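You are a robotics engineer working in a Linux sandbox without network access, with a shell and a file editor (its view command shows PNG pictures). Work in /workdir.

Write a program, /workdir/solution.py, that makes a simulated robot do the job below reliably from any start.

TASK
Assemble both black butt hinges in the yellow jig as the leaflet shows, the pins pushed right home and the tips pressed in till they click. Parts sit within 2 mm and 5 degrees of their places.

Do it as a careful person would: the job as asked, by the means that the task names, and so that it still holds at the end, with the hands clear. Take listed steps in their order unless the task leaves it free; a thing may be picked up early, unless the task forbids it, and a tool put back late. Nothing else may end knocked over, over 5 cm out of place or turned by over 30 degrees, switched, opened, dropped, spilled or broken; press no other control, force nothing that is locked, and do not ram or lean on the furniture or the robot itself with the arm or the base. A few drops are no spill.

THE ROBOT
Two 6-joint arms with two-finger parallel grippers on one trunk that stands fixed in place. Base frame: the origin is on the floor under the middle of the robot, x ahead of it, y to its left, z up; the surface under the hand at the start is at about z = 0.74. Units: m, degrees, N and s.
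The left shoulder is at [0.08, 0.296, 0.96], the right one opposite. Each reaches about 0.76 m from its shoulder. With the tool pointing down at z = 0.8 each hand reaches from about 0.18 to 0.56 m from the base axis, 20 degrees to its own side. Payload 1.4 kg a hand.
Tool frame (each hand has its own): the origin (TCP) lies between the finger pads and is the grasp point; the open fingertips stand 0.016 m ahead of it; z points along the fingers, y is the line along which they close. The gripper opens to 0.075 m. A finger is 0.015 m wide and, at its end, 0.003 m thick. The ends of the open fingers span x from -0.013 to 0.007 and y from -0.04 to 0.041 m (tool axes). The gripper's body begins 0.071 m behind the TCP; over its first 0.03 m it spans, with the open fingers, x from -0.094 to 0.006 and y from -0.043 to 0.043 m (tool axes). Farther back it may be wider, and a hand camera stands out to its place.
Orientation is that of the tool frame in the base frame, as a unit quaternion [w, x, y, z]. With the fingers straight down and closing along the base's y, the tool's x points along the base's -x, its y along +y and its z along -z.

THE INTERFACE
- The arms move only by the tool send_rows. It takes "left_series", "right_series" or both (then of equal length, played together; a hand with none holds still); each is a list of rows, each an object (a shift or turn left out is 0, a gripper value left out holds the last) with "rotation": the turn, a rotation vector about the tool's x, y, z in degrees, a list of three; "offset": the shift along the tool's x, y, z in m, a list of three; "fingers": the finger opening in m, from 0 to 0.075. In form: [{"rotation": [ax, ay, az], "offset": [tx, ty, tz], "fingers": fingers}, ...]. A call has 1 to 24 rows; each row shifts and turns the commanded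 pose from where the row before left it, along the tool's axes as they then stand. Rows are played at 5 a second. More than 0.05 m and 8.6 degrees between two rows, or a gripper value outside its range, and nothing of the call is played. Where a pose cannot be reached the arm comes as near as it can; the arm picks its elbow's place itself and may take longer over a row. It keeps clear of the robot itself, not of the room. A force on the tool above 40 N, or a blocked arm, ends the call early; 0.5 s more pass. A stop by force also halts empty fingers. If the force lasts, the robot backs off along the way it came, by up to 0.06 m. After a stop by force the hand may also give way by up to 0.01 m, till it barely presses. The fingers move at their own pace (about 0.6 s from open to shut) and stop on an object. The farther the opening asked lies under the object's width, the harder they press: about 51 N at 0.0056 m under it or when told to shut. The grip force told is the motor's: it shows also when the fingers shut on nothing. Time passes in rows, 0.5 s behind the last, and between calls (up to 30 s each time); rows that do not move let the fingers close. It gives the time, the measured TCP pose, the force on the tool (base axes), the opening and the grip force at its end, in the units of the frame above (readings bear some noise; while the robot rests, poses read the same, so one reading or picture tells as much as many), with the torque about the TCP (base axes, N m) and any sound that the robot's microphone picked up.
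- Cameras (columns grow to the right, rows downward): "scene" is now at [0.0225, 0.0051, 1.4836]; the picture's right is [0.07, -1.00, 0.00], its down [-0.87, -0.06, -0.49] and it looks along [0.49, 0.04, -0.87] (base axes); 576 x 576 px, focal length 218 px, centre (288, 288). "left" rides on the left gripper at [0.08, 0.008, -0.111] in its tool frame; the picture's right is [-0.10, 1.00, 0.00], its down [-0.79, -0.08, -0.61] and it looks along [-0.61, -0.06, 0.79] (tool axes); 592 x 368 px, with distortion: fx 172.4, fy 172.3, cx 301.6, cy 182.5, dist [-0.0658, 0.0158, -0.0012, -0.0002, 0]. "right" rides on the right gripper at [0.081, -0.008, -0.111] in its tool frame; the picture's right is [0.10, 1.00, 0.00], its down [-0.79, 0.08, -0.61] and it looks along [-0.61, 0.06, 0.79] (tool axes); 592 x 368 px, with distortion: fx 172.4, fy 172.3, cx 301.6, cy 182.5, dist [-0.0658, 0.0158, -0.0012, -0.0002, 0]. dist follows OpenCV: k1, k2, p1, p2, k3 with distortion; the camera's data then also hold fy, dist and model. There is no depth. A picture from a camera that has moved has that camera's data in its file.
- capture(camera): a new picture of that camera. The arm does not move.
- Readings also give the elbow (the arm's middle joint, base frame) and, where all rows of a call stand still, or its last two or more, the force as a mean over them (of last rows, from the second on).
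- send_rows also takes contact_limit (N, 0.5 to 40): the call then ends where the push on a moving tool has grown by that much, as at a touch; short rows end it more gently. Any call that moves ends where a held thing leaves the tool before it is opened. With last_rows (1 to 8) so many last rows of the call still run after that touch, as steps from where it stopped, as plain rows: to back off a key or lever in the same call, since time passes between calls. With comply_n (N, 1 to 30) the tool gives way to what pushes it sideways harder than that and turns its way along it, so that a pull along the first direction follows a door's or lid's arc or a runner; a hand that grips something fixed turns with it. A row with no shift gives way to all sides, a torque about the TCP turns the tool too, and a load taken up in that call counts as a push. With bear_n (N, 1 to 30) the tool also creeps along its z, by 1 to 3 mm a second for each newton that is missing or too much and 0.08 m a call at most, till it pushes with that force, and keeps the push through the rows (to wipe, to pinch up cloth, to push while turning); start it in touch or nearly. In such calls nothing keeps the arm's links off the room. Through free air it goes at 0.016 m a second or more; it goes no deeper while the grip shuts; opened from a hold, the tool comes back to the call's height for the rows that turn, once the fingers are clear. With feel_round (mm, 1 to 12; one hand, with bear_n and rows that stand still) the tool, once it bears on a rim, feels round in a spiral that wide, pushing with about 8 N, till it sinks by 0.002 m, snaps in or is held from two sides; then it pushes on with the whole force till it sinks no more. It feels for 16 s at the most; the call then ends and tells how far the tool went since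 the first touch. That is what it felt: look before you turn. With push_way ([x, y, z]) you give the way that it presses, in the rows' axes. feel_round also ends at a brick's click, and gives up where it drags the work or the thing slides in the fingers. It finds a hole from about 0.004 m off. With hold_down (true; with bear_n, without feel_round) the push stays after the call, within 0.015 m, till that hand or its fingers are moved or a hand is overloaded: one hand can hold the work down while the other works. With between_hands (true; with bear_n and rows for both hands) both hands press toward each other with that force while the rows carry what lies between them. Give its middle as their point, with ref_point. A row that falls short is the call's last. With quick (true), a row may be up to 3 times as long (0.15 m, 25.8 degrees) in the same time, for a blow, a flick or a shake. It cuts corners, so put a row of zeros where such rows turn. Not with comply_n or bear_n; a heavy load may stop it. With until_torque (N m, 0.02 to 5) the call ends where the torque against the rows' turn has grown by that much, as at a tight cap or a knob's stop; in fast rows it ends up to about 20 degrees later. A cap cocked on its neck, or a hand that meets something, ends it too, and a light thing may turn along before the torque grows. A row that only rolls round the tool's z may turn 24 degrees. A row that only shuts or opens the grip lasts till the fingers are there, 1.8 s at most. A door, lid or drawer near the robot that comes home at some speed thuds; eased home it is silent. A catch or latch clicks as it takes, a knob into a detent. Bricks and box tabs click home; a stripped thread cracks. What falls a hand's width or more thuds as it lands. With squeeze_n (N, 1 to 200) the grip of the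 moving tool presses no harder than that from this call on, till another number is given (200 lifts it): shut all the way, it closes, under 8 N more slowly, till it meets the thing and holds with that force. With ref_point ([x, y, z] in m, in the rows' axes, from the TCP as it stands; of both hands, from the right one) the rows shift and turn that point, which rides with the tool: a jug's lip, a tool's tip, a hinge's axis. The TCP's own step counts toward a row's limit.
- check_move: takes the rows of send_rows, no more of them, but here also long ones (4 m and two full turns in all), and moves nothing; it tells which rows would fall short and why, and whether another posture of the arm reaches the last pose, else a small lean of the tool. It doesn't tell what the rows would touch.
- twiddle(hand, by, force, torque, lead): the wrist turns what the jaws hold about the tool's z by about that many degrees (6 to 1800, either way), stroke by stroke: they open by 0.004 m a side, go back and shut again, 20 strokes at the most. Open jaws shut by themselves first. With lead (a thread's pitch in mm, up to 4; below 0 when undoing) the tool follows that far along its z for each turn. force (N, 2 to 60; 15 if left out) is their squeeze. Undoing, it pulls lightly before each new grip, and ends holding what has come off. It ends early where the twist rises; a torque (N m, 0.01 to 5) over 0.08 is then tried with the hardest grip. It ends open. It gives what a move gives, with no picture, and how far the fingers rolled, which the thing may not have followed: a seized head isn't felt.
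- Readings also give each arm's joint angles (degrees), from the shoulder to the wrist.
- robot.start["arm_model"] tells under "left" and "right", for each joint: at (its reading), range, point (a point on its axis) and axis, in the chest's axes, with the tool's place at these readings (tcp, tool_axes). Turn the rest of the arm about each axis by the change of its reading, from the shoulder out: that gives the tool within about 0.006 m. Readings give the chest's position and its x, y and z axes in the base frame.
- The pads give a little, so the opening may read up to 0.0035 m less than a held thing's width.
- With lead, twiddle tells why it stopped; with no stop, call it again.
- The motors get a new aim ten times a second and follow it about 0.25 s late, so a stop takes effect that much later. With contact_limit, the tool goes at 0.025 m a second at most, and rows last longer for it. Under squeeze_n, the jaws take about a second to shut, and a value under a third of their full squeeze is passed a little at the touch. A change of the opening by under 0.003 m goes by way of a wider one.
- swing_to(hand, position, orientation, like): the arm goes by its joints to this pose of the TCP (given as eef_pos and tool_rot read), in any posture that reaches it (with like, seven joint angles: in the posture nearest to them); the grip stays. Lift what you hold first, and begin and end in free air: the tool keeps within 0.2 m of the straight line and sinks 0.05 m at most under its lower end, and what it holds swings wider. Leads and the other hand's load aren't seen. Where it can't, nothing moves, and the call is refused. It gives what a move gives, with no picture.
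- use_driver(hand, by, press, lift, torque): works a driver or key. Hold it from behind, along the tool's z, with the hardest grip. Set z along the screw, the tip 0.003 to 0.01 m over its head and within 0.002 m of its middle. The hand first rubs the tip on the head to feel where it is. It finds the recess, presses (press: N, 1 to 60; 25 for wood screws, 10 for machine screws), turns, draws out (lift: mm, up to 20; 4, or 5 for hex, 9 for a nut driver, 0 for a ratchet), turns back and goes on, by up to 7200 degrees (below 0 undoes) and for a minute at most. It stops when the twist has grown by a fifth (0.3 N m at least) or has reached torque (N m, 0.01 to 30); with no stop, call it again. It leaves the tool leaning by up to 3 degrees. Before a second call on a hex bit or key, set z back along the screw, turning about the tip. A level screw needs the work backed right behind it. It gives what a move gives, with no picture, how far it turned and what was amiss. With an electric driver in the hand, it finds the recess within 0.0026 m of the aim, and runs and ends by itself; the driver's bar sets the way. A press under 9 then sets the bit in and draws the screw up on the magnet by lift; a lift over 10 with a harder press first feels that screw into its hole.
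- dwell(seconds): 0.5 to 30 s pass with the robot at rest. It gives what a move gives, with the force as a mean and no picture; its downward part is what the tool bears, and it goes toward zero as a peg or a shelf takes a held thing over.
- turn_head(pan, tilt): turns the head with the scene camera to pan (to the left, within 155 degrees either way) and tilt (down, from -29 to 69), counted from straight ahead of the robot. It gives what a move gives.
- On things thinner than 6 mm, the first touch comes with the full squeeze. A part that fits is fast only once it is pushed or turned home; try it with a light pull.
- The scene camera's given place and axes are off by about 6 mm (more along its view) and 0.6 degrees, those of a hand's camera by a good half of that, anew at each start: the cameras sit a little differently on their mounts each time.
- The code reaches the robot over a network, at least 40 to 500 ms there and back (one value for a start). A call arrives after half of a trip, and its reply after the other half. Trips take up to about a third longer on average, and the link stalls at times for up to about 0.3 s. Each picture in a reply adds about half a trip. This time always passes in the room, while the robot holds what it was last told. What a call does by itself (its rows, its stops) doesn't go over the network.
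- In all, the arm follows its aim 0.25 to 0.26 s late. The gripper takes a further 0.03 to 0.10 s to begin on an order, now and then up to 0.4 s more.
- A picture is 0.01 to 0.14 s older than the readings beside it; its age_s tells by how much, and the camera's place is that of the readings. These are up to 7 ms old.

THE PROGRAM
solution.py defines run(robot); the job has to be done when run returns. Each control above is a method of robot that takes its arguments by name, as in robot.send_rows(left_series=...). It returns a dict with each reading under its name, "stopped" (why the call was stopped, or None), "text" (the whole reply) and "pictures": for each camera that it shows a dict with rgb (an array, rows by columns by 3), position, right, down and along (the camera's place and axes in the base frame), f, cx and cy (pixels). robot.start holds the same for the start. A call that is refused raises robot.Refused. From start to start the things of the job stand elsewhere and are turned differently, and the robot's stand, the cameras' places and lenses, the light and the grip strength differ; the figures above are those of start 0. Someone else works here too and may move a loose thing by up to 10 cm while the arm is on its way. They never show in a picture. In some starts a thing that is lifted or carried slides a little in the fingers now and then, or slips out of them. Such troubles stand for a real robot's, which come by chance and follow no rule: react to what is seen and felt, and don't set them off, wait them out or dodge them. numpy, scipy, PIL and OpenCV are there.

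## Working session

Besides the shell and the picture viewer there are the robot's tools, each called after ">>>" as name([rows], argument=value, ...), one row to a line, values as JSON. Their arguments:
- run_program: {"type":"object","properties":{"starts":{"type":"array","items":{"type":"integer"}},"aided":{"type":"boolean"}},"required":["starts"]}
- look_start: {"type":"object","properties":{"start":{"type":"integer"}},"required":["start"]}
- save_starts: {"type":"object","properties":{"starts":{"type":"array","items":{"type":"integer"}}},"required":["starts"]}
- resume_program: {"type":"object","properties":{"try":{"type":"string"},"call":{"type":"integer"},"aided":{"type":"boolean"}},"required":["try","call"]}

Start 0 reads:
t: 0.0
left_eef_pos: [0.3085, 0.247, 0.9652]
left_tool_rot: [-0.001, -0.001, 1.0, 0.0]
left_force: [0.7, 0.0, 0.6]
left_torque: [0.01, 0.04, 0.0]
left_finger_gap: 0.0751
left_finger_force: 0.0
left_joint angles: [10.3, 5.6, 0.0, 102.1, 72.3, 90.0, 10.4]
left_elbow: [0.1068, 0.2932, 1.2237]
right_eef_pos: [0.2693, -0.0481, 0.9649]
right_tool_rot: [0.001, -0.001, 1.0, -0.001]
right_force: [0.3, -0.3, -1.0]
right_torque: [0.02, 0.04, -0.01]
right_finger_gap: 0.0748
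right_finger_force: 0.0
right_joint angles: [44.9, 18.8, 0.0, 86.1, 75.1, 90.1, 44.8]
right_elbow: [0.1362, -0.2252, 1.2105]
chest position: [0.0, 0.0, 0.96]
chest axes: [[1.0, 0.0, 0.0], [0.0, 1.0, 0.0], [0.0, 0.0, 1.0]]
head pan, tilt: [4.2, 60.7]
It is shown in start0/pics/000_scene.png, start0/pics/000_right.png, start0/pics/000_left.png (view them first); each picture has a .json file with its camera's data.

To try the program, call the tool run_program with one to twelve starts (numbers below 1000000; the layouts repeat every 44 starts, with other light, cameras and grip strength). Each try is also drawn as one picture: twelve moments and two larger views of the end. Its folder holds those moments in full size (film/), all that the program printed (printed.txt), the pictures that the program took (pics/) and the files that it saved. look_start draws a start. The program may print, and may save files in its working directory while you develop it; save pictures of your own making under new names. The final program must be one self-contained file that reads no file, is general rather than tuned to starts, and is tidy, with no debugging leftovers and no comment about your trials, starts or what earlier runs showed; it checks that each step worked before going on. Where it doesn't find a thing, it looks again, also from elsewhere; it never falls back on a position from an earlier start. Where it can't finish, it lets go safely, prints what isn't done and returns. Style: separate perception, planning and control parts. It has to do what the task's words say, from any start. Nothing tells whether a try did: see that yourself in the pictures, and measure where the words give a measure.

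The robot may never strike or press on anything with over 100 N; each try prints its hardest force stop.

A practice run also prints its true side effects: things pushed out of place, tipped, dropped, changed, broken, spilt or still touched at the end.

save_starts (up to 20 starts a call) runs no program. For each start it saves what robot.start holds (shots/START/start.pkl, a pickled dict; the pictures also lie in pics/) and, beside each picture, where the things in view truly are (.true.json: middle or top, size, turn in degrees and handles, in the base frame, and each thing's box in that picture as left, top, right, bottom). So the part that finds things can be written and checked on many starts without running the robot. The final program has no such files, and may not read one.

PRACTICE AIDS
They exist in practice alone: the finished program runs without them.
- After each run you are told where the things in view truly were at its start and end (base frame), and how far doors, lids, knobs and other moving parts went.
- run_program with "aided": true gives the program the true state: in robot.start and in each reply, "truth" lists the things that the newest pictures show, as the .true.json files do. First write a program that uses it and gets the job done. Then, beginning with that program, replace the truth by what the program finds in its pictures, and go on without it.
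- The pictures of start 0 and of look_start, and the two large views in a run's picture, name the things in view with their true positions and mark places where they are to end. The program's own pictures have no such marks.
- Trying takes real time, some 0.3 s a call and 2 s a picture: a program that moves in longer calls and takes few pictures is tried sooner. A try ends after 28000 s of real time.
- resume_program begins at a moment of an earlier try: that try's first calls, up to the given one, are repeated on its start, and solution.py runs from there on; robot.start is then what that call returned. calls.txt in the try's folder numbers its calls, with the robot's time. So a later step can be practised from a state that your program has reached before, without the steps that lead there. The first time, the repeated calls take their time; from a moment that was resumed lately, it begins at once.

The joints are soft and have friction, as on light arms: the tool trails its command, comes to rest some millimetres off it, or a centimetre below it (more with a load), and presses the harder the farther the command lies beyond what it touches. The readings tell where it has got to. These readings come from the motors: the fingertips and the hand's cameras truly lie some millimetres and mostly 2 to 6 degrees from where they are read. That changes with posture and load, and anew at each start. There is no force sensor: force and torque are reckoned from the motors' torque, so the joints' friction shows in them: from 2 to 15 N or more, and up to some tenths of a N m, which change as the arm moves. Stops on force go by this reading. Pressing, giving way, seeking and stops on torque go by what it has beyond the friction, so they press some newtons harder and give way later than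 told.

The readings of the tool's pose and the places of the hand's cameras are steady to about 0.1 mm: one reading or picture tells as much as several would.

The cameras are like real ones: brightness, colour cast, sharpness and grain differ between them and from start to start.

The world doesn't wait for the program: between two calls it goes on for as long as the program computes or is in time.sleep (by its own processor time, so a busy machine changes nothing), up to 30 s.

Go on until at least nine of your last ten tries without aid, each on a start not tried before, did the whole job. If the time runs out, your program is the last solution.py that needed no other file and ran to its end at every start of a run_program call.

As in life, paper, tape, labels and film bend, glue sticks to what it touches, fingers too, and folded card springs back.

```bash
cd /workdir; ls -laR . | head -50; cat start0/pics/*.json; nproc; free -g; python3 -V; pip list 2>/dev/null
```

```text
.:
total 16
drwxr-xr-x  4 agent agent 4096 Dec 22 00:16 .
drwxr-xr-x 22 root  root  4096 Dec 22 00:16 ..
drwxr-xr-x  2 agent agent 4096 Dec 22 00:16 pics
drwxr-xr-x  3 agent agent 4096 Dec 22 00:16 start0

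./pics:
total 8
drwxr-xr-x 2 agent agent 4096 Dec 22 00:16 .
drwxr-xr-x 4 agent agent 4096 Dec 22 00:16 ..

./start0:
total 12
drwxr-xr-x 3 agent agent 4096 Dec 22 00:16 .
drwxr-xr-x 4 agent agent 4096 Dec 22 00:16 ..
drwxr-xr-x 2 agent agent 4096 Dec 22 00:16 pics

./start0/pics:
total 900
drwxr-xr-x 2 agent agent   4096 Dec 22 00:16 .
drwxr-xr-x 3 agent agent   4096 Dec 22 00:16 ..
-rw-r--r-- 1 agent agent    277 Jan  1  1970 000_left.json
-rw-r--r-- 1 agent agent 258736 Jan  1  1970 000_left.png
-rw-r--r-- 1 agent agent    279 Jan  1  1970 000_right.json
-rw-r--r-- 1 agent agent 251966 Jan  1  1970 000_right.png
-rw-r--r-- 1 agent agent    197 Jan  1  1970 000_scene.json
-rw-r--r-- 1 agent agent 383829 Jan  1  1970 000_scene.png
{"position": [0.2262, 0.2547, 1.0758], "right": [0.094, 0.9955, 0.0001], "down": [0.7895, -0.0745, 0.6093], "along": [0.6065, -0.0572, -0.793], "f": 172.4, "cx": 301.6, "cy": 182.5, "fy": 172.3, "dist": [-0.0658, 0.0158, -0.0012, -0.0002, 0], "model": "radial", "age_s": 0.044}{"position": [0.1888, -0.0555, 1.0753], "right": [-0.101, 0.9949, -0.0014], "down": [0.7864, 0.0807, 0.6125], "along": [0.6095, 0.0608, -0.7905], "f": 172.4, "cx": 301.6, "cy": 182.5, "fy": 172.3, "dist": [-0.0658, 0.0158, -0.0012, -0.0002, 0], "model": "radial", "age_s": 0.044}{"position": [0.0225, 0.0051, 1.4836], "right": [0.0739, -0.9973, 0.0], "down": [-0.8698, -0.0644, -0.4892], "along": [0.4878, 0.0361, -0.8722], "f": 217.7, "cx": 288.0, "cy": 288.0, "age_s": 0.03}2
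               total        used        free      shared  buff/cache   available
Mem:               3           0           3           0           0           3
Swap:              0           0           0
Python 3.13.15
```

View /workdir/start0/pics/000_scene.png

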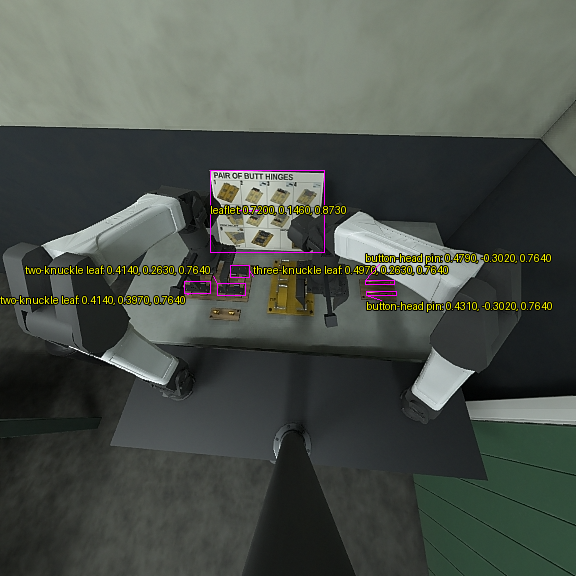

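View /workdir/start0/pics/000_right.png

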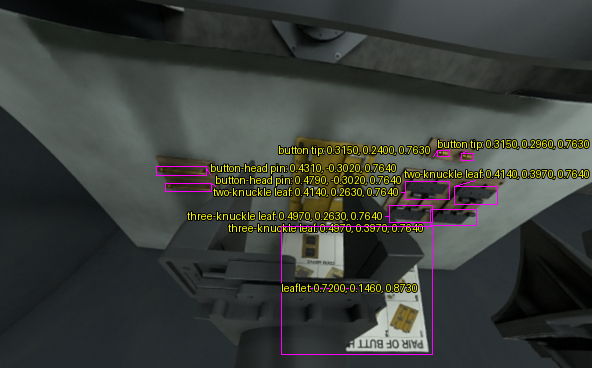

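View /workdir/start0/pics/000_left.png

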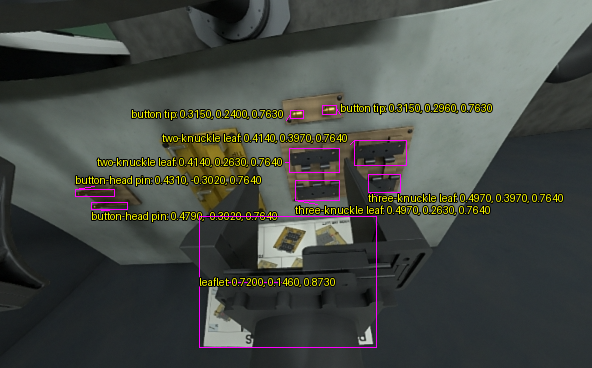

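>>> save_starts(starts=[0,1,2,3,4,5,6,7,8,9,10,11,12,13,14,15,16,17,18,19])

```text
shots/0: start.pkl, pics/000_scene.true.json, pics/000_right.true.json, pics/000_left.true.json
shots/1: start.pkl, pics/000_scene.true.json, pics/000_right.true.json, pics/000_left.true.json
shots/2: start.pkl, pics/000_scene.true.json, pics/000_right.true.json, pics/000_left.true.json
shots/3: start.pkl, pics/000_scene.true.json, pics/000_right.true.json, pics/000_left.true.json
shots/4: start.pkl, pics/000_scene.true.json, pics/000_right.true.json, pics/000_left.true.json
shots/5: start.pkl, pics/000_scene.true.json, pics/000_right.true.json, pics/000_left.true.json
shots/6: start.pkl, pics/000_scene.true.json, pics/000_right.true.json, pics/000_left.true.json
shots/7: start.pkl, pics/000_scene.true.json, pics/000_right.true.json, pics/000_left.true.json
shots/8: start.pkl, pics/000_scene.true.json, pics/000_right.true.json, pics/000_left.true.json
shots/9: start.pkl, pics/000_scene.true.json, pics/000_right.true.json, pics/000_left.true.json
shots/10: start.pkl, pics/000_scene.true.json, pics/000_right.true.json, pics/000_left.true.json
shots/11: start.pkl, pics/000_scene.true.json, pics/000_right.true.json, pics/000_left.true.json
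shots/12: start.pkl, pics/000_scene.true.json, pics/000_right.true.json, pics/000_left.true.json
shots/13: start.pkl, pics/000_scene.true.json, pics/000_right.true.json, pics/000_left.true.json
shots/14: start.pkl, pics/000_scene.true.json, pics/000_right.true.json, pics/000_left.true.json
shots/15: start.pkl, pics/000_scene.true.json, pics/000_right.true.json, pics/000_left.true.json
shots/16: start.pkl, pics/000_scene.true.json, pics/000_right.true.json, pics/000_left.true.json
shots/17: start.pkl, pics/000_scene.true.json, pics/000_right.true.json, pics/000_left.true.json
shots/18: start.pkl, pics/000_scene.true.json, pics/000_right.true.json, pics/000_left.true.json
shots/19: start.pkl, pics/000_scene.true.json, pics/000_right.true.json, pics/000_left.true.json
```

>>> look_start(start=1)

```text
t: 0.0
left_eef_pos: [0.33, 0.2186, 0.9649]
left_tool_rot: [-0.001, 0.0, 1.0, 0.003]
left_force: [-0.2, 0.4, 0.9]
left_torque: [-0.03, 0.0, 0.0]
left_finger_gap: 0.075
left_finger_force: 0.1
left_joint angles: [14.7, 11.6, 0.0, 95.2, 73.3, 90.3, 14.8]
left_elbow: [0.1316, 0.2802, 1.2209]
right_eef_pos: [0.258, -0.0869, 1.0213]
right_tool_rot: [-0.002, -0.001, 1.0, 0.002]
right_force: [0.1, 0.4, -0.8]
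right_torque: [-0.02, 0.01, -0.01]
right_finger_gap: 0.075
right_finger_force: 0.0
right_joint angles: [41.2, 11.8, 0.0, 82.1, 86.1, 89.7, 41.1]
right_elbow: [0.1196, -0.2496, 1.2206]
chest position: [-0.0, -0.0, 0.96]
chest axes: [[1.0, 0.0, 0.0], [0.0, 1.0, 0.0], [0.0, 0.0, 1.0]]
head pan, tilt: [-4.9, 61.7]
pictures: runs/002_start1/pics/000_scene.png, runs/002_start1/pics/000_right.png, runs/002_start1/pics/000_left.png
```

```bash
cd /workdir; for s in 0 1 2; do for c in scene left right; do echo $s $c; cat shots/$s/pics/000_$c.true.json; echo; done; done; python3 -c "
import pickle
d=pickle.load(open('shots/0/start.pkl','rb'))
for k,v in d.items():
    if k=='pictures':
        for c,p in v.items():
            print(c,{kk:(vv if kk!='rgb' else vv.shape) for kk,vv in p.items()})
    else: print(k,v)
"; python3 -c "
import numpy, scipy, cv2, PIL
print(numpy.__version__, scipy.__version__, cv2.__version__, PIL.__version__)
"; python3 -c "import matplotlib"; python3 -c "import torch"; python3 -c "import mujoco"; which gcc g++ cc
```

```text
0 scene
{"time_s": 0.0, "things": [{"name": "three-knuckle leaf", "centre": [0.497, 0.397, 0.764], "size": [0.013, 0.052, 0.1], "yaw": 8.0, "tilt": 90, "foot_top_z": [0.758, 0.771]}, {"name": "two-knuckle leaf", "centre": [0.414, 0.397, 0.764], "size": [0.013, 0.042, 0.1], "yaw": 179.0, "tilt": 90, "foot_top_z": [0.758, 0.771], "box": [184, 281, 210, 293]}, {"name": "button-head pin", "centre": [0.431, -0.302, 0.764], "size": [0.013, 0.013, 0.109], "yaw": 10.0, "tilt": 90, "foot_top_z": [0.758, 0.771], "box": [366, 291, 396, 295]}, {"name": "three-knuckle leaf", "centre": [0.497, 0.263, 0.764], "size": [0.013, 0.052, 0.1], "yaw": 8.0, "tilt": 90, "foot_top_z": [0.758, 0.771], "box": [230, 265, 249, 277]}, {"name": "two-knuckle leaf",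 "centre": [0.414, 0.263, 0.764], "size": [0.013, 0.042, 0.1], "yaw": 179.0, "tilt": 90, "foot_top_z": [0.758, 0.771], "box": [217, 283, 245, 295]}, {"name": "button-head pin", "centre": [0.479, -0.302, 0.764], "size": [0.013, 0.013, 0.109], "yaw": 10.0, "tilt": 90, "foot_top_z": [0.758, 0.771], "box": [365, 280, 394, 284]}, {"name": "button tip", "centre": [0.315, 0.296, 0.763], "size": [0.013, 0.013, 0.023], "yaw": 90.0, "tilt": 90, "foot_top_z": [0.757, 0.77]}, {"name": "button tip", "centre": [0.315, 0.24, 0.763], "size": [0.013, 0.013, 0.023], "yaw": 90.0, "tilt": 90, "foot_top_z": [0.757, 0.77]}, {"name": "leaflet", "centre": [0.72, 0.146, 0.873], "size": [0.42, 0.193, 0.265], "yaw": -89.0, "tilt": 0, "foot_top_z": [0.74, 1.005], "box": [210, 170, 324, 252]}]}
0 left
{"time_s": 0.0, "things": [{"name": "three-knuckle leaf", "centre": [0.497, 0.397, 0.764], "size": [0.013, 0.052, 0.1], "yaw": 8.0, "tilt": 90, "foot_top_z": [0.758, 0.771], "box": [368, 174, 400, 192]}, {"name": "two-knuckle leaf", "centre": [0.414, 0.397, 0.764], "size": [0.013, 0.042, 0.1], "yaw": 179.0, "tilt": 90, "foot_top_z": [0.758, 0.771], "box": [354, 140, 406, 165]}, {"name": "button-head pin", "centre": [0.431, -0.302, 0.764], "size": [0.013, 0.013, 0.109], "yaw": 10.0, "tilt": 90, "foot_top_z": [0.758, 0.771], "box": [75, 189, 114, 196]}, {"name": "three-knuckle leaf", "centre": [0.497, 0.263, 0.764], "size": [0.013, 0.052, 0.1], "yaw": 8.0, "tilt": 90, "foot_top_z": [0.758, 0.771], "box": [295, 180, 339, 200]}, {"name": "two-knuckle leaf", "centre": [0.414, 0.263, 0.764], "size": [0.013, 0.042, 0.1], "yaw": 179.0, "tilt": 90, "foot_top_z": [0.758, 0.771], "box": [289, 148, 339, 172]}, {"name": "button-head pin", "centre": [0.479, -0.302, 0.764], "size": [0.013, 0.013, 0.109], "yaw": 10.0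, "tilt": 90, "foot_top_z": [0.758, 0.771], "box": [91, 202, 127, 209]}, {"name": "button tip", "centre": [0.315, 0.296, 0.763], "size": [0.013, 0.013, 0.023], "yaw": 90.0, "tilt": 90, "foot_top_z": [0.757, 0.77], "box": [322, 105, 336, 114]}, {"name": "button tip", "centre": [0.315, 0.24, 0.763], "size": [0.013, 0.013, 0.023], "yaw": 90.0, "tilt": 90, "foot_top_z": [0.757, 0.77], "box": [290, 110, 303, 118]}, {"name": "leaflet", "centre": [0.72, 0.146, 0.873], "size": [0.42, 0.193, 0.265], "yaw": -89.0, "tilt": 0, "foot_top_z": [0.74, 1.005], "box": [199, 216, 376, 347]}]}
0 right
{"time_s": 0.0, "things": [{"name": "three-knuckle leaf", "centre": [0.497, 0.397, 0.764], "size": [0.013, 0.052, 0.1], "yaw": 8.0, "tilt": 90, "foot_top_z": [0.758, 0.771], "box": [430, 209, 476, 225]}, {"name": "two-knuckle leaf", "centre": [0.414, 0.397, 0.764], "size": [0.013, 0.042, 0.1], "yaw": 179.0, "tilt": 90, "foot_top_z": [0.758, 0.771], "box": [454, 186, 497, 204]}, {"name": "button-head pin", "centre": [0.431, -0.302, 0.764], "size": [0.013, 0.013, 0.109], "yaw": 10.0, "tilt": 90, "foot_top_z": [0.758, 0.771], "box": [156, 166, 206, 175]}, {"name": "three-knuckle leaf", "centre": [0.497, 0.263, 0.764], "size": [0.013, 0.052, 0.1], "yaw": 8.0, "tilt": 90, "foot_top_z": [0.758, 0.771], "box": [389, 205, 432, 222]}, {"name": "two-knuckle leaf", "centre": [0.414, 0.263, 0.764], "size": [0.013, 0.042, 0.1], "yaw": 179.0, "tilt": 90, "foot_top_z": [0.758, 0.771], "box": [405, 181, 449, 199]}, {"name": "button-head pin", "centre": [0.479, -0.302, 0.764], "size": [0.013, 0.013, 0.109], "yaw": 10.0, "tilt": 90, "foot_top_z": [0.758, 0.771], "box": [165, 183, 211, 191]}, {"name": "button tip", "centre": [0.315, 0.296, 0.763], "size": [0.013, 0.013, 0.023], "yaw": 90.0, "tilt": 90, "foot_top_z":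 [0.757, 0.77], "box": [461, 153, 473, 160]}, {"name": "button tip", "centre": [0.315, 0.24, 0.763], "size": [0.013, 0.013, 0.023], "yaw": 90.0, "tilt": 90, "foot_top_z": [0.757, 0.77], "box": [437, 150, 449, 156]}, {"name": "leaflet", "centre": [0.72, 0.146, 0.873], "size": [0.42, 0.193, 0.265], "yaw": -89.0, "tilt": 0, "foot_top_z": [0.74, 1.005], "box": [281, 226, 432, 354]}]}
1 scene
{"time_s": 0.0, "things": [{"name": "three-knuckle leaf", "centre": [0.497, 0.297, 0.764], "size": [0.013, 0.052, 0.1], "yaw": 8.0, "tilt": 90, "foot_top_z": [0.758, 0.771], "box": [180, 266, 210, 279]}, {"name": "two-knuckle leaf", "centre": [0.414, 0.297, 0.764], "size": [0.013, 0.042, 0.1], "yaw": 179.0, "tilt": 90, "foot_top_z": [0.758, 0.771], "box": [178, 286, 208, 300]}, {"name": "button-head pin", "centre": [0.431, -0.402, 0.764], "size": [0.013, 0.013, 0.109], "yaw": 10.0, "tilt": 90, "foot_top_z": [0.758, 0.771], "box": [373, 269, 403, 274]}, {"name": "three-knuckle leaf", "centre": [0.497, 0.163, 0.764], "size": [0.013, 0.052, 0.1], "yaw": 8.0, "tilt": 90, "foot_top_z": [0.758, 0.771], "box": [218, 263, 246, 277]}, {"name": "two-knuckle leaf", "centre": [0.414, 0.163, 0.764], "size": [0.013, 0.042, 0.1], "yaw": 179.0, "tilt": 90, "foot_top_z": [0.758, 0.771], "box": [217, 283, 246, 296]}, {"name": "button-head pin", "centre": [0.479, -0.402, 0.764], "size": [0.013, 0.013, 0.109], "yaw": 10.0, "tilt": 90, "foot_top_z": [0.758, 0.771], "box": [370, 259, 399, 263]}, {"name": "button tip", "centre": [0.315, 0.196, 0.763], "size": [0.013, 0.013, 0.023], "yaw": 90.0, "tilt": 90, "foot_top_z": [0.757, 0.77]}, {"name": "button tip", "centre": [0.315, 0.14, 0.763], "size": [0.013, 0.013, 0.023], "yaw": 90.0, "tilt": 90, "foot_top_z": [0.757, 0.77]}]}
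1 left
{"time_s": 0.0, "things": [{"name": "three-knuckle leaf", "centre": [0.497, 0.297, 0.764], "size": [0.013, 0.052, 0.1], "yaw": 8.0, "tilt": 90, "foot_top_z": [0.758, 0.771], "box": [323, 168, 371, 191]}, {"name": "two-knuckle leaf", "centre": [0.414, 0.297, 0.764], "size": [0.013, 0.042, 0.1], "yaw": 179.0, "tilt": 90, "foot_top_z": [0.758, 0.771], "box": [321, 132, 374, 159]}, {"name": "button-head pin", "centre": [0.431, -0.402, 0.764], "size": [0.013, 0.013, 0.109], "yaw": 10.0, "tilt": 90, "foot_top_z": [0.758, 0.771], "box": [35, 186, 79, 193]}, {"name": "three-knuckle leaf", "centre": [0.497, 0.163, 0.764], "size": [0.013, 0.052, 0.1], "yaw": 8.0, "tilt": 90, "foot_top_z": [0.758, 0.771], "box": [263, 175, 310, 196]}, {"name": "two-knuckle leaf", "centre": [0.414, 0.163, 0.764], "size": [0.013, 0.042, 0.1], "yaw": 179.0, "tilt": 90, "foot_top_z": [0.758, 0.771], "box": [253, 141, 305, 166]}, {"name": "button-head pin", "centre": [0.479, -0.402, 0.764], "size": [0.013, 0.013, 0.109], "yaw": 10.0, "tilt": 90, "foot_top_z": [0.758, 0.771], "box": [57, 200, 96, 207]}, {"name": "button tip", "centre": [0.315, 0.196, 0.763], "size": [0.013, 0.013, 0.023], "yaw": 90.0, "tilt": 90, "foot_top_z": [0.757, 0.77], "box": [281, 95, 295, 104]}, {"name": "button tip", "centre": [0.315, 0.14, 0.763], "size": [0.013, 0.013, 0.023], "yaw": 90.0, "tilt": 90, "foot_top_z": [0.757, 0.77], "box": [248, 100, 262, 110]}]}
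1 right
{"time_s": 0.0, "things": [{"name": "three-knuckle leaf", "centre": [0.497, 0.297, 0.764], "size": [0.013, 0.052, 0.1], "yaw": 8.0, "tilt": 90, "foot_top_z": [0.758, 0.771], "box": [396, 197, 434, 211]}, {"name": "two-knuckle leaf", "centre": [0.414, 0.297, 0.764], "size": [0.013, 0.042, 0.1], "yaw": 179.0, "tilt": 90, "foot_top_z": [0.758, 0.771], "box": [411, 174, 448, 190]}, {"name": "button-head pin", "centre": [0.431, -0.402, 0.764], "size": [0.013, 0.013, 0.109], "yaw": 10.0, "tilt": 90, "foot_top_z": [0.758, 0.771], "box": [151, 165, 194, 171]}, {"name": "three-knuckle leaf", "centre": [0.497, 0.163, 0.764], "size": [0.013, 0.052, 0.1], "yaw": 8.0, "tilt": 90, "foot_top_z": [0.758, 0.771], "box": [373, 194, 395, 208]}, {"name": "two-knuckle leaf", "centre": [0.414, 0.163, 0.764], "size": [0.013, 0.042, 0.1], "yaw": 179.0, "tilt": 90, "foot_top_z": [0.758, 0.771], "box": [367, 170, 405, 187]}, {"name": "button-head pin", "centre": [0.479, -0.402, 0.764], "size": [0.013, 0.013, 0.109], "yaw": 10.0, "tilt": 90, "foot_top_z": [0.758, 0.771], "box": [158, 180, 198, 186]}, {"name": "button tip", "centre": [0.315, 0.196, 0.763], "size": [0.013, 0.013, 0.023], "yaw": 90.0, "tilt": 90, "foot_top_z": [0.757, 0.77], "box": [409, 144, 418, 150]}, {"name": "button tip", "centre": [0.315, 0.14, 0.763], "size": [0.013, 0.013, 0.023], "yaw": 90.0, "tilt": 90, "foot_top_z": [0.757, 0.77], "box": [387, 142, 397, 148]}]}
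2 scene
{"time_s": 0.0, "things": [{"name": "three-knuckle leaf", "centre": [0.497, 0.397, 0.764], "size": [0.013, 0.052, 0.1], "yaw": 8.0, "tilt": 90, "foot_top_z": [0.758, 0.771], "box": [183, 263, 204, 275]}, {"name": "two-knuckle leaf", "centre": [0.414, 0.397, 0.764], "size": [0.013, 0.042, 0.1], "yaw": 179.0, "tilt": 90, "foot_top_z": [0.758, 0.771], "box": [176, 281, 204, 293]}, {"name": "button-head pin", "centre": [0.431, -0.302, 0.764], "size": [0.013, 0.013, 0.109], "yaw": 10.0, "tilt": 90, "foot_top_z": [0.758, 0.771], "box": [363, 293, 393, 297]}, {"name": "three-knuckle leaf", "centre": [0.497, 0.263, 0.764], "size": [0.013, 0.052, 0.1], "yaw": 8.0, "tilt": 90, "foot_top_z": [0.758, 0.771], "box": [216, 265, 244, 277]}, {"name": "two-knuckle leaf", "centre": [0.427, 0.263, 0.764], "size": [0.013, 0.042, 0.1], "yaw": -179.0, "tilt": 90, "foot_top_z": [0.758, 0.771], "box": [212, 280, 240, 292]}, {"name": "button-head pin", "centre": [0.479, -0.302, 0.764], "size": [0.013, 0.013, 0.109], "yaw": 10.0, "tilt": 90, "foot_top_z": [0.758, 0.771], "box": [361, 282, 390, 286]}, {"name": "button tip", "centre": [0.315, 0.296, 0.763], "size": [0.013, 0.013, 0.023], "yaw": 90.0, "tilt": 90, "foot_top_z": [0.757, 0.77]}, {"name": "button tip", "centre": [0.315, 0.24, 0.763], "size": [0.013, 0.013, 0.023], "yaw": 90.0, "tilt": 90, "foot_top_z": [0.757, 0.77]}, {"name": "leaflet", "centre": [0.673, 0.111, 0.873], "size": [0.42, 0.193, 0.265], "yaw": -90.0, "tilt": 0, "foot_top_z": [0.74, 1.005], "box": [211, 176, 331, 260]}]}
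2 left
{"time_s": 0.0, "things": [{"name": "three-knuckle leaf", "centre": [0.497, 0.397, 0.764], "size": [0.013, 0.052, 0.1], "yaw": 8.0, "tilt": 90, "foot_top_z": [0.758, 0.771], "box": [336, 174, 384, 196]}, {"name": "two-knuckle leaf", "centre": [0.414, 0.397, 0.764], "size": [0.013, 0.042, 0.1], "yaw": 179.0, "tilt": 90, "foot_top_z": [0.758, 0.771], "box": [336, 137, 389, 164]}, {"name": "button-head pin", "centre": [0.431, -0.302, 0.764], "size": [0.013, 0.013, 0.109], "yaw": 10.0, "tilt": 90, "foot_top_z": [0.758, 0.771], "box": [51, 184, 93, 192]}, {"name": "three-knuckle leaf", "centre": [0.497, 0.263, 0.764], "size": [0.013, 0.052, 0.1], "yaw": 8.0, "tilt": 90, "foot_top_z": [0.758, 0.771], "box": [276, 179, 323, 200]}, {"name": "two-knuckle leaf", "centre": [0.427, 0.263, 0.764], "size": [0.013, 0.042, 0.1], "yaw": -179.0, "tilt": 90, "foot_top_z": [0.758, 0.771], "box": [270, 150, 320, 175]}, {"name": "button-head pin", "centre": [0.479, -0.302, 0.764], "size": [0.013, 0.013, 0.109], "yaw": 10.0, "tilt": 90, "foot_top_z": [0.758, 0.771], "box": [69, 199, 107, 206]}, {"name": "button tip", "centre": [0.315, 0.296, 0.763], "size": [0.013, 0.013, 0.023], "yaw": 90.0, "tilt": 90, "foot_top_z": [0.757, 0.77], "box": [300, 100, 313, 109]}, {"name": "button tip", "centre": [0.315, 0.24, 0.763], "size": [0.013, 0.013, 0.023], "yaw": 90.0, "tilt": 90, "foot_top_z": [0.757, 0.77], "box": [267, 104, 281, 113]}, {"name": "leaflet", "centre": [0.673, 0.111, 0.873], "size": [0.42, 0.193, 0.265], "yaw": -90.0, "tilt": 0, "foot_top_z": [0.74, 1.005], "box": [145, 206, 330, 353]}]}
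2 right
{"time_s": 0.0, "things": [{"name": "three-knuckle leaf", "centre": [0.497, 0.397, 0.764], "size": [0.013, 0.052, 0.1], "yaw": 8.0, "tilt": 90, "foot_top_z": [0.758, 0.771], "box": [439, 201, 490, 217]}, {"name": "two-knuckle leaf", "centre": [0.414, 0.397, 0.764], "size": [0.013, 0.042, 0.1], "yaw": 179.0, "tilt": 90, "foot_top_z": [0.758, 0.771], "box": [461, 176, 512, 194]}, {"name": "button-head pin", "centre": [0.431, -0.302, 0.764], "size": [0.013, 0.013, 0.109], "yaw": 10.0, "tilt": 90, "foot_top_z": [0.758, 0.771], "box": [160, 174, 206, 180]}, {"name": "three-knuckle leaf", "centre": [0.497, 0.263, 0.764], "size": [0.013, 0.052, 0.1], "yaw": 8.0, "tilt": 90, "foot_top_z": [0.758, 0.771], "box": [392, 199, 439, 216]}, {"name": "two-knuckle leaf", "centre": [0.427, 0.263, 0.764], "size": [0.013, 0.042, 0.1], "yaw": -179.0, "tilt": 90, "foot_top_z": [0.758, 0.771], "box": [404, 178, 452, 195]}, {"name": "button-head pin", "centre": [0.479, -0.302, 0.764], "size": [0.013, 0.013, 0.109], "yaw": 10.0, "tilt": 90, "foot_top_z": [0.758, 0.771], "box": [169, 190, 212, 195]}, {"name": "button tip", "centre": [0.315, 0.296, 0.763], "size": [0.013, 0.013, 0.023], "yaw": 90.0, "tilt": 90, "foot_top_z": [0.757, 0.77], "box": [465, 139, 478, 147]}, {"name": "button tip", "centre": [0.315, 0.24, 0.763], "size": [0.013, 0.013, 0.023], "yaw": 90.0, "tilt": 90, "foot_top_z": [0.757, 0.77], "box": [436, 137, 451, 145]}, {"name": "leaflet", "centre": [0.673, 0.111, 0.873], "size": [0.42, 0.193, 0.265], "yaw": -90.0, "tilt": 0, "foot_top_z": [0.74, 1.005], "box": [272, 216, 446, 354]}]}
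stopped None
text t: 0.0
left_eef_pos: [0.3085, 0.247, 0.9652]
left_tool_rot: [-0.001, -0.001, 1.0, 0.0]
left_force: [0.7, 0.0, 0.6]
left_torque: [0.01, 0.04, 0.0]
left_finger_gap: 0.0751
left_finger_force: 0.0
left_joint angles: [10.3, 5.6, 0.0, 102.1, 72.3, 90.0, 10.4]
left_elbow: [0.1068, 0.2932, 1.2237]
right_eef_pos: [0.2693, -0.0481, 0.9649]
right_tool_rot: [0.001, -0.001, 1.0, -0.001]
right_force: [0.3, -0.3, -1.0]
right_torque: [0.02, 0.04, -0.01]
right_finger_gap: 0.0748
right_finger_force: 0.0
right_joint angles: [44.9, 18.8, 0.0, 86.1, 75.1, 90.1, 44.8]
right_elbow: [0.1362, -0.2252, 1.2105]
chest position: [0.0, 0.0, 0.96]
chest axes: [[1.0, 0.0, 0.0], [0.0, 1.0, 0.0], [0.0, 0.0, 1.0]]
head pan, tilt: [4.2, 60.7]
t 0.0
left_eef_pos [0.3085, 0.247, 0.9652]
left_tool_rot [-0.001, -0.001, 1.0, 0.0]
left_force [0.7, 0.0, 0.6]
left_torque [0.01, 0.04, 0.0]
left_finger_gap 0.0751
left_finger_force 0.0
left_joint angles [10.3, 5.6, 0.0, 102.1, 72.3, 90.0, 10.4]
left_elbow [0.1068, 0.2932, 1.2237]
right_eef_pos [0.2693, -0.0481, 0.9649]
right_tool_rot [0.001, -0.001, 1.0, -0.001]
right_force [0.3, -0.3, -1.0]
right_torque [0.02, 0.04, -0.01]
right_finger_gap 0.0748
right_finger_force 0.0
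right_joint angles [44.9, 18.8, 0.0, 86.1, 75.1, 90.1, 44.8]
right_elbow [0.1362, -0.2252, 1.2105]
chest position [0.0, 0.0, 0.96]
chest axes [[1.0, 0.0, 0.0], [0.0, 1.0, 0.0], [0.0, 0.0, 1.0]]
head pan, tilt [4.2, 60.7]
scene {'position': array([0.0225, 0.0051, 1.4836]), 'right': array([ 0.0739, -0.9973,  0.    ]), 'down': array([-0.8698, -0.0644, -0.4892]), 'along': array([ 0.4878,  0.0361, -0.8722]), 'f': 217.7, 'cx': 288.0, 'cy': 288.0, 'age_s': 0.03, 'rgb': (576, 576, 3)}
right {'position': array([ 0.1888, -0.0555,  1.0753]), 'right': array([-0.101 ,  0.9949, -0.0014]), 'down': array([0.7864, 0.0807, 0.6125]), 'along': array([ 0.6095,  0.0608, -0.7905]), 'f': 172.4, 'cx': 301.6, 'cy': 182.5, 'fy': 172.3, 'dist': array([-0.0658,  0.0158, -0.0012, -0.0002,  0.    ]), 'model': 'radial', 'age_s': 0.044, 'rgb': (368, 592, 3)}
left {'position': array([0.2262, 0.2547, 1.0758]), 'right': array([9.400e-02, 9.955e-01, 1.000e-04]), 'down': array([ 0.7895, -0.0745,  0.6093]), 'along': array([ 0.6065, -0.0572, -0.793 ]), 'f': 172.4, 'cx': 301.6, 'cy': 182.5, 'fy': 172.3, 'dist': array([-0.0658,  0.0158, -0.0012, -0.0002,  0.    ]), 'model': 'radial', 'age_s': 0.044, 'rgb': (368, 592, 3)}
arm_model {'left': {'at': [10.28, 5.6, 0.0, 102.14, 72.34, 90.03, 10.4], 'range': [[-148.0, 173.0], [-88.0, 118.0], [0.0, 0.0], [2.0, 175.0], [-88.0, 88.0], [2.0, 178.0], [-118.0, 118.0]], 'point': [[0.06, 0.3, -0.0409], [0.0797, 0.2964, 0.0], [0.0797, 0.2964, 0.0], [0.105, 0.2918, 0.2627], [0.3526, 0.2469, 0.2452], [0.3914, 0.2399, 0.1712], [0.3525, 0.247, 0.1359]], 'axis': [[0.0, 0.0, -1.0], [0.1785, 0.9839, 0.0], [0.0, 0.0, 0.0], [0.1785, 0.9839, 0.0], [0.1785, 0.9839, 0.0], [0.9839, -0.1785, -0.0015], [0.0014, -0.0007, 1.0]], 'slides': [False, False, False, False, False, False, False], 'tcp':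 [0.3083, 0.247, 0.005], 'tool_axes': [[-1.0, -0.0021, 0.0014], [-0.0021, 1.0, 0.0007], [-0.0014, 0.0007, -1.0]]}, 'right': {'at': [44.94, 18.76, 0.0, 86.06, 75.12, 90.14, 44.81], 'range': [[-148.0, 173.0], [-88.0, 118.0], [0.0, 0.0], [2.0, 175.0], [-88.0, 88.0], [2.0, 178.0], [-118.0, 118.0]], 'point': [[0.06, -0.3, -0.0409], [0.0741, -0.2859, 0.0], [0.0741, -0.2859, 0.0], [0.1342, -0.2259, 0.25], [0.3128, -0.0478, 0.2453], [0.3408, -0.0198, 0.1714], [0.3129, -0.0478, 0.136]], 'axis': [[0.0, 0.0, 1.0], [-0.7063, 0.7079, 0.0], [0.0, 0.0, 0.0], [-0.7063, 0.7079, 0.0], [-0.7063, 0.7079, 0.0], [-0.7079, -0.7063, -0.0011], [0.0025, -0.001, -1.0]], 'slides': [False, False, False, False, False, False, False], 'tcp': [0.2693, -0.048, 0.0049], 'tool_axes': [[-1.0, -0.0022, -0.0025], [-0.0022, 1.0, -0.001], [0.0025, -0.001, -1.0]]}}
2.3.5 1.16.1 4.12.0 12.3.0Traceback (most recent call last):
  File "<string>", line 1, in <module>
    import matplotlib
ModuleNotFoundError: No module named 'matplotlib'
Traceback (most recent call last):
  File "<string>", line 1, in <module>
    import torch
ModuleNotFoundError: No module named 'torch'
which: no gcc in (/usr/local/sbin:/usr/local/bin:/usr/sbin:/usr/bin:/sbin:/bin)
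which: no g++ in (/usr/local/sbin:/usr/local/bin:/usr/sbin:/usr/bin:/sbin:/bin)
which: no cc in (/usr/local/sbin:/usr/local/bin:/usr/sbin:/usr/bin:/sbin:/bin)
```

View /workdir/runs/002_start1/pics/000_scene.png

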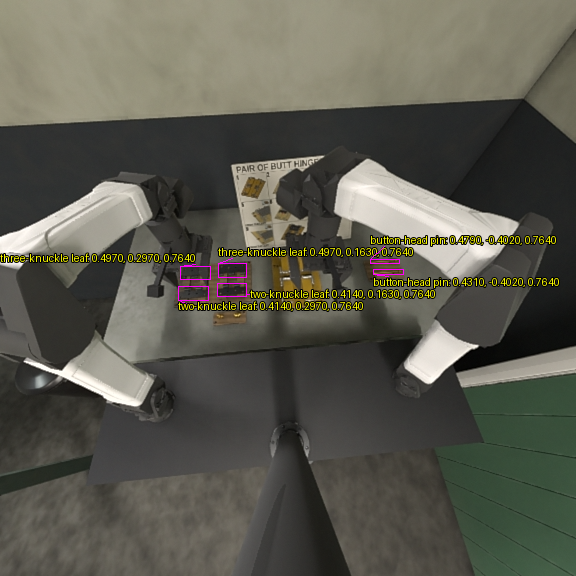

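>>> save_starts(starts=[20,21,22,23,24,25,26,27,28,29,30,31,32,33,34,35,36,37,38,39])

```text
shots/20: start.pkl, pics/000_scene.true.json, pics/000_right.true.json, pics/000_left.true.json
shots/21: start.pkl, pics/000_scene.true.json, pics/000_right.true.json, pics/000_left.true.json
shots/22: start.pkl, pics/000_scene.true.json, pics/000_right.true.json, pics/000_left.true.json
shots/23: start.pkl, pics/000_scene.true.json, pics/000_right.true.json, pics/000_left.true.json
shots/24: start.pkl, pics/000_scene.true.json, pics/000_right.true.json, pics/000_left.true.json
shots/25: start.pkl, pics/000_scene.true.json, pics/000_right.true.json, pics/000_left.true.json
shots/26: start.pkl, pics/000_scene.true.json, pics/000_right.true.json, pics/000_left.true.json
shots/27: start.pkl, pics/000_scene.true.json, pics/000_right.true.json, pics/000_left.true.json
shots/28: start.pkl, pics/000_scene.true.json, pics/000_right.true.json, pics/000_left.true.json
shots/29: start.pkl, pics/000_scene.true.json, pics/000_right.true.json, pics/000_left.true.json
shots/30: start.pkl, pics/000_scene.true.json, pics/000_right.true.json, pics/000_left.true.json
shots/31: start.pkl, pics/000_scene.true.json, pics/000_right.true.json, pics/000_left.true.json
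shots/32: start.pkl, pics/000_scene.true.json, pics/000_right.true.json, pics/000_left.true.json
shots/33: start.pkl, pics/000_scene.true.json, pics/000_right.true.json, pics/000_left.true.json
shots/34: start.pkl, pics/000_scene.true.json, pics/000_right.true.json, pics/000_left.true.json
shots/35: start.pkl, pics/000_scene.true.json, pics/000_right.true.json, pics/000_left.true.json
shots/36: start.pkl, pics/000_scene.true.json, pics/000_right.true.json, pics/000_left.true.json
shots/37: start.pkl, pics/000_scene.true.json, pics/000_right.true.json, pics/000_left.true.json
shots/38: start.pkl, pics/000_scene.true.json, pics/000_right.true.json, pics/000_left.true.json
shots/39: start.pkl, pics/000_scene.true.json, pics/000_right.true.json, pics/000_left.true.json
```

>>> save_starts(starts=[40,41,42,43,44,45,46,47])

```text
shots/40: start.pkl, pics/000_scene.true.json, pics/000_right.true.json, pics/000_left.true.json
shots/41: start.pkl, pics/000_scene.true.json, pics/000_right.true.json, pics/000_left.true.json
shots/42: start.pkl, pics/000_scene.true.json, pics/000_right.true.json, pics/000_left.true.json
shots/43: start.pkl, pics/000_scene.true.json, pics/000_right.true.json, pics/000_left.true.json
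shots/44: start.pkl, pics/000_scene.true.json, pics/000_right.true.json, pics/000_left.true.json
shots/45: start.pkl, pics/000_scene.true.json, pics/000_right.true.json, pics/000_left.true.json
shots/46: start.pkl, pics/000_scene.true.json, pics/000_right.true.json, pics/000_left.true.json
shots/47: start.pkl, pics/000_scene.true.json, pics/000_right.true.json, pics/000_left.true.json
```

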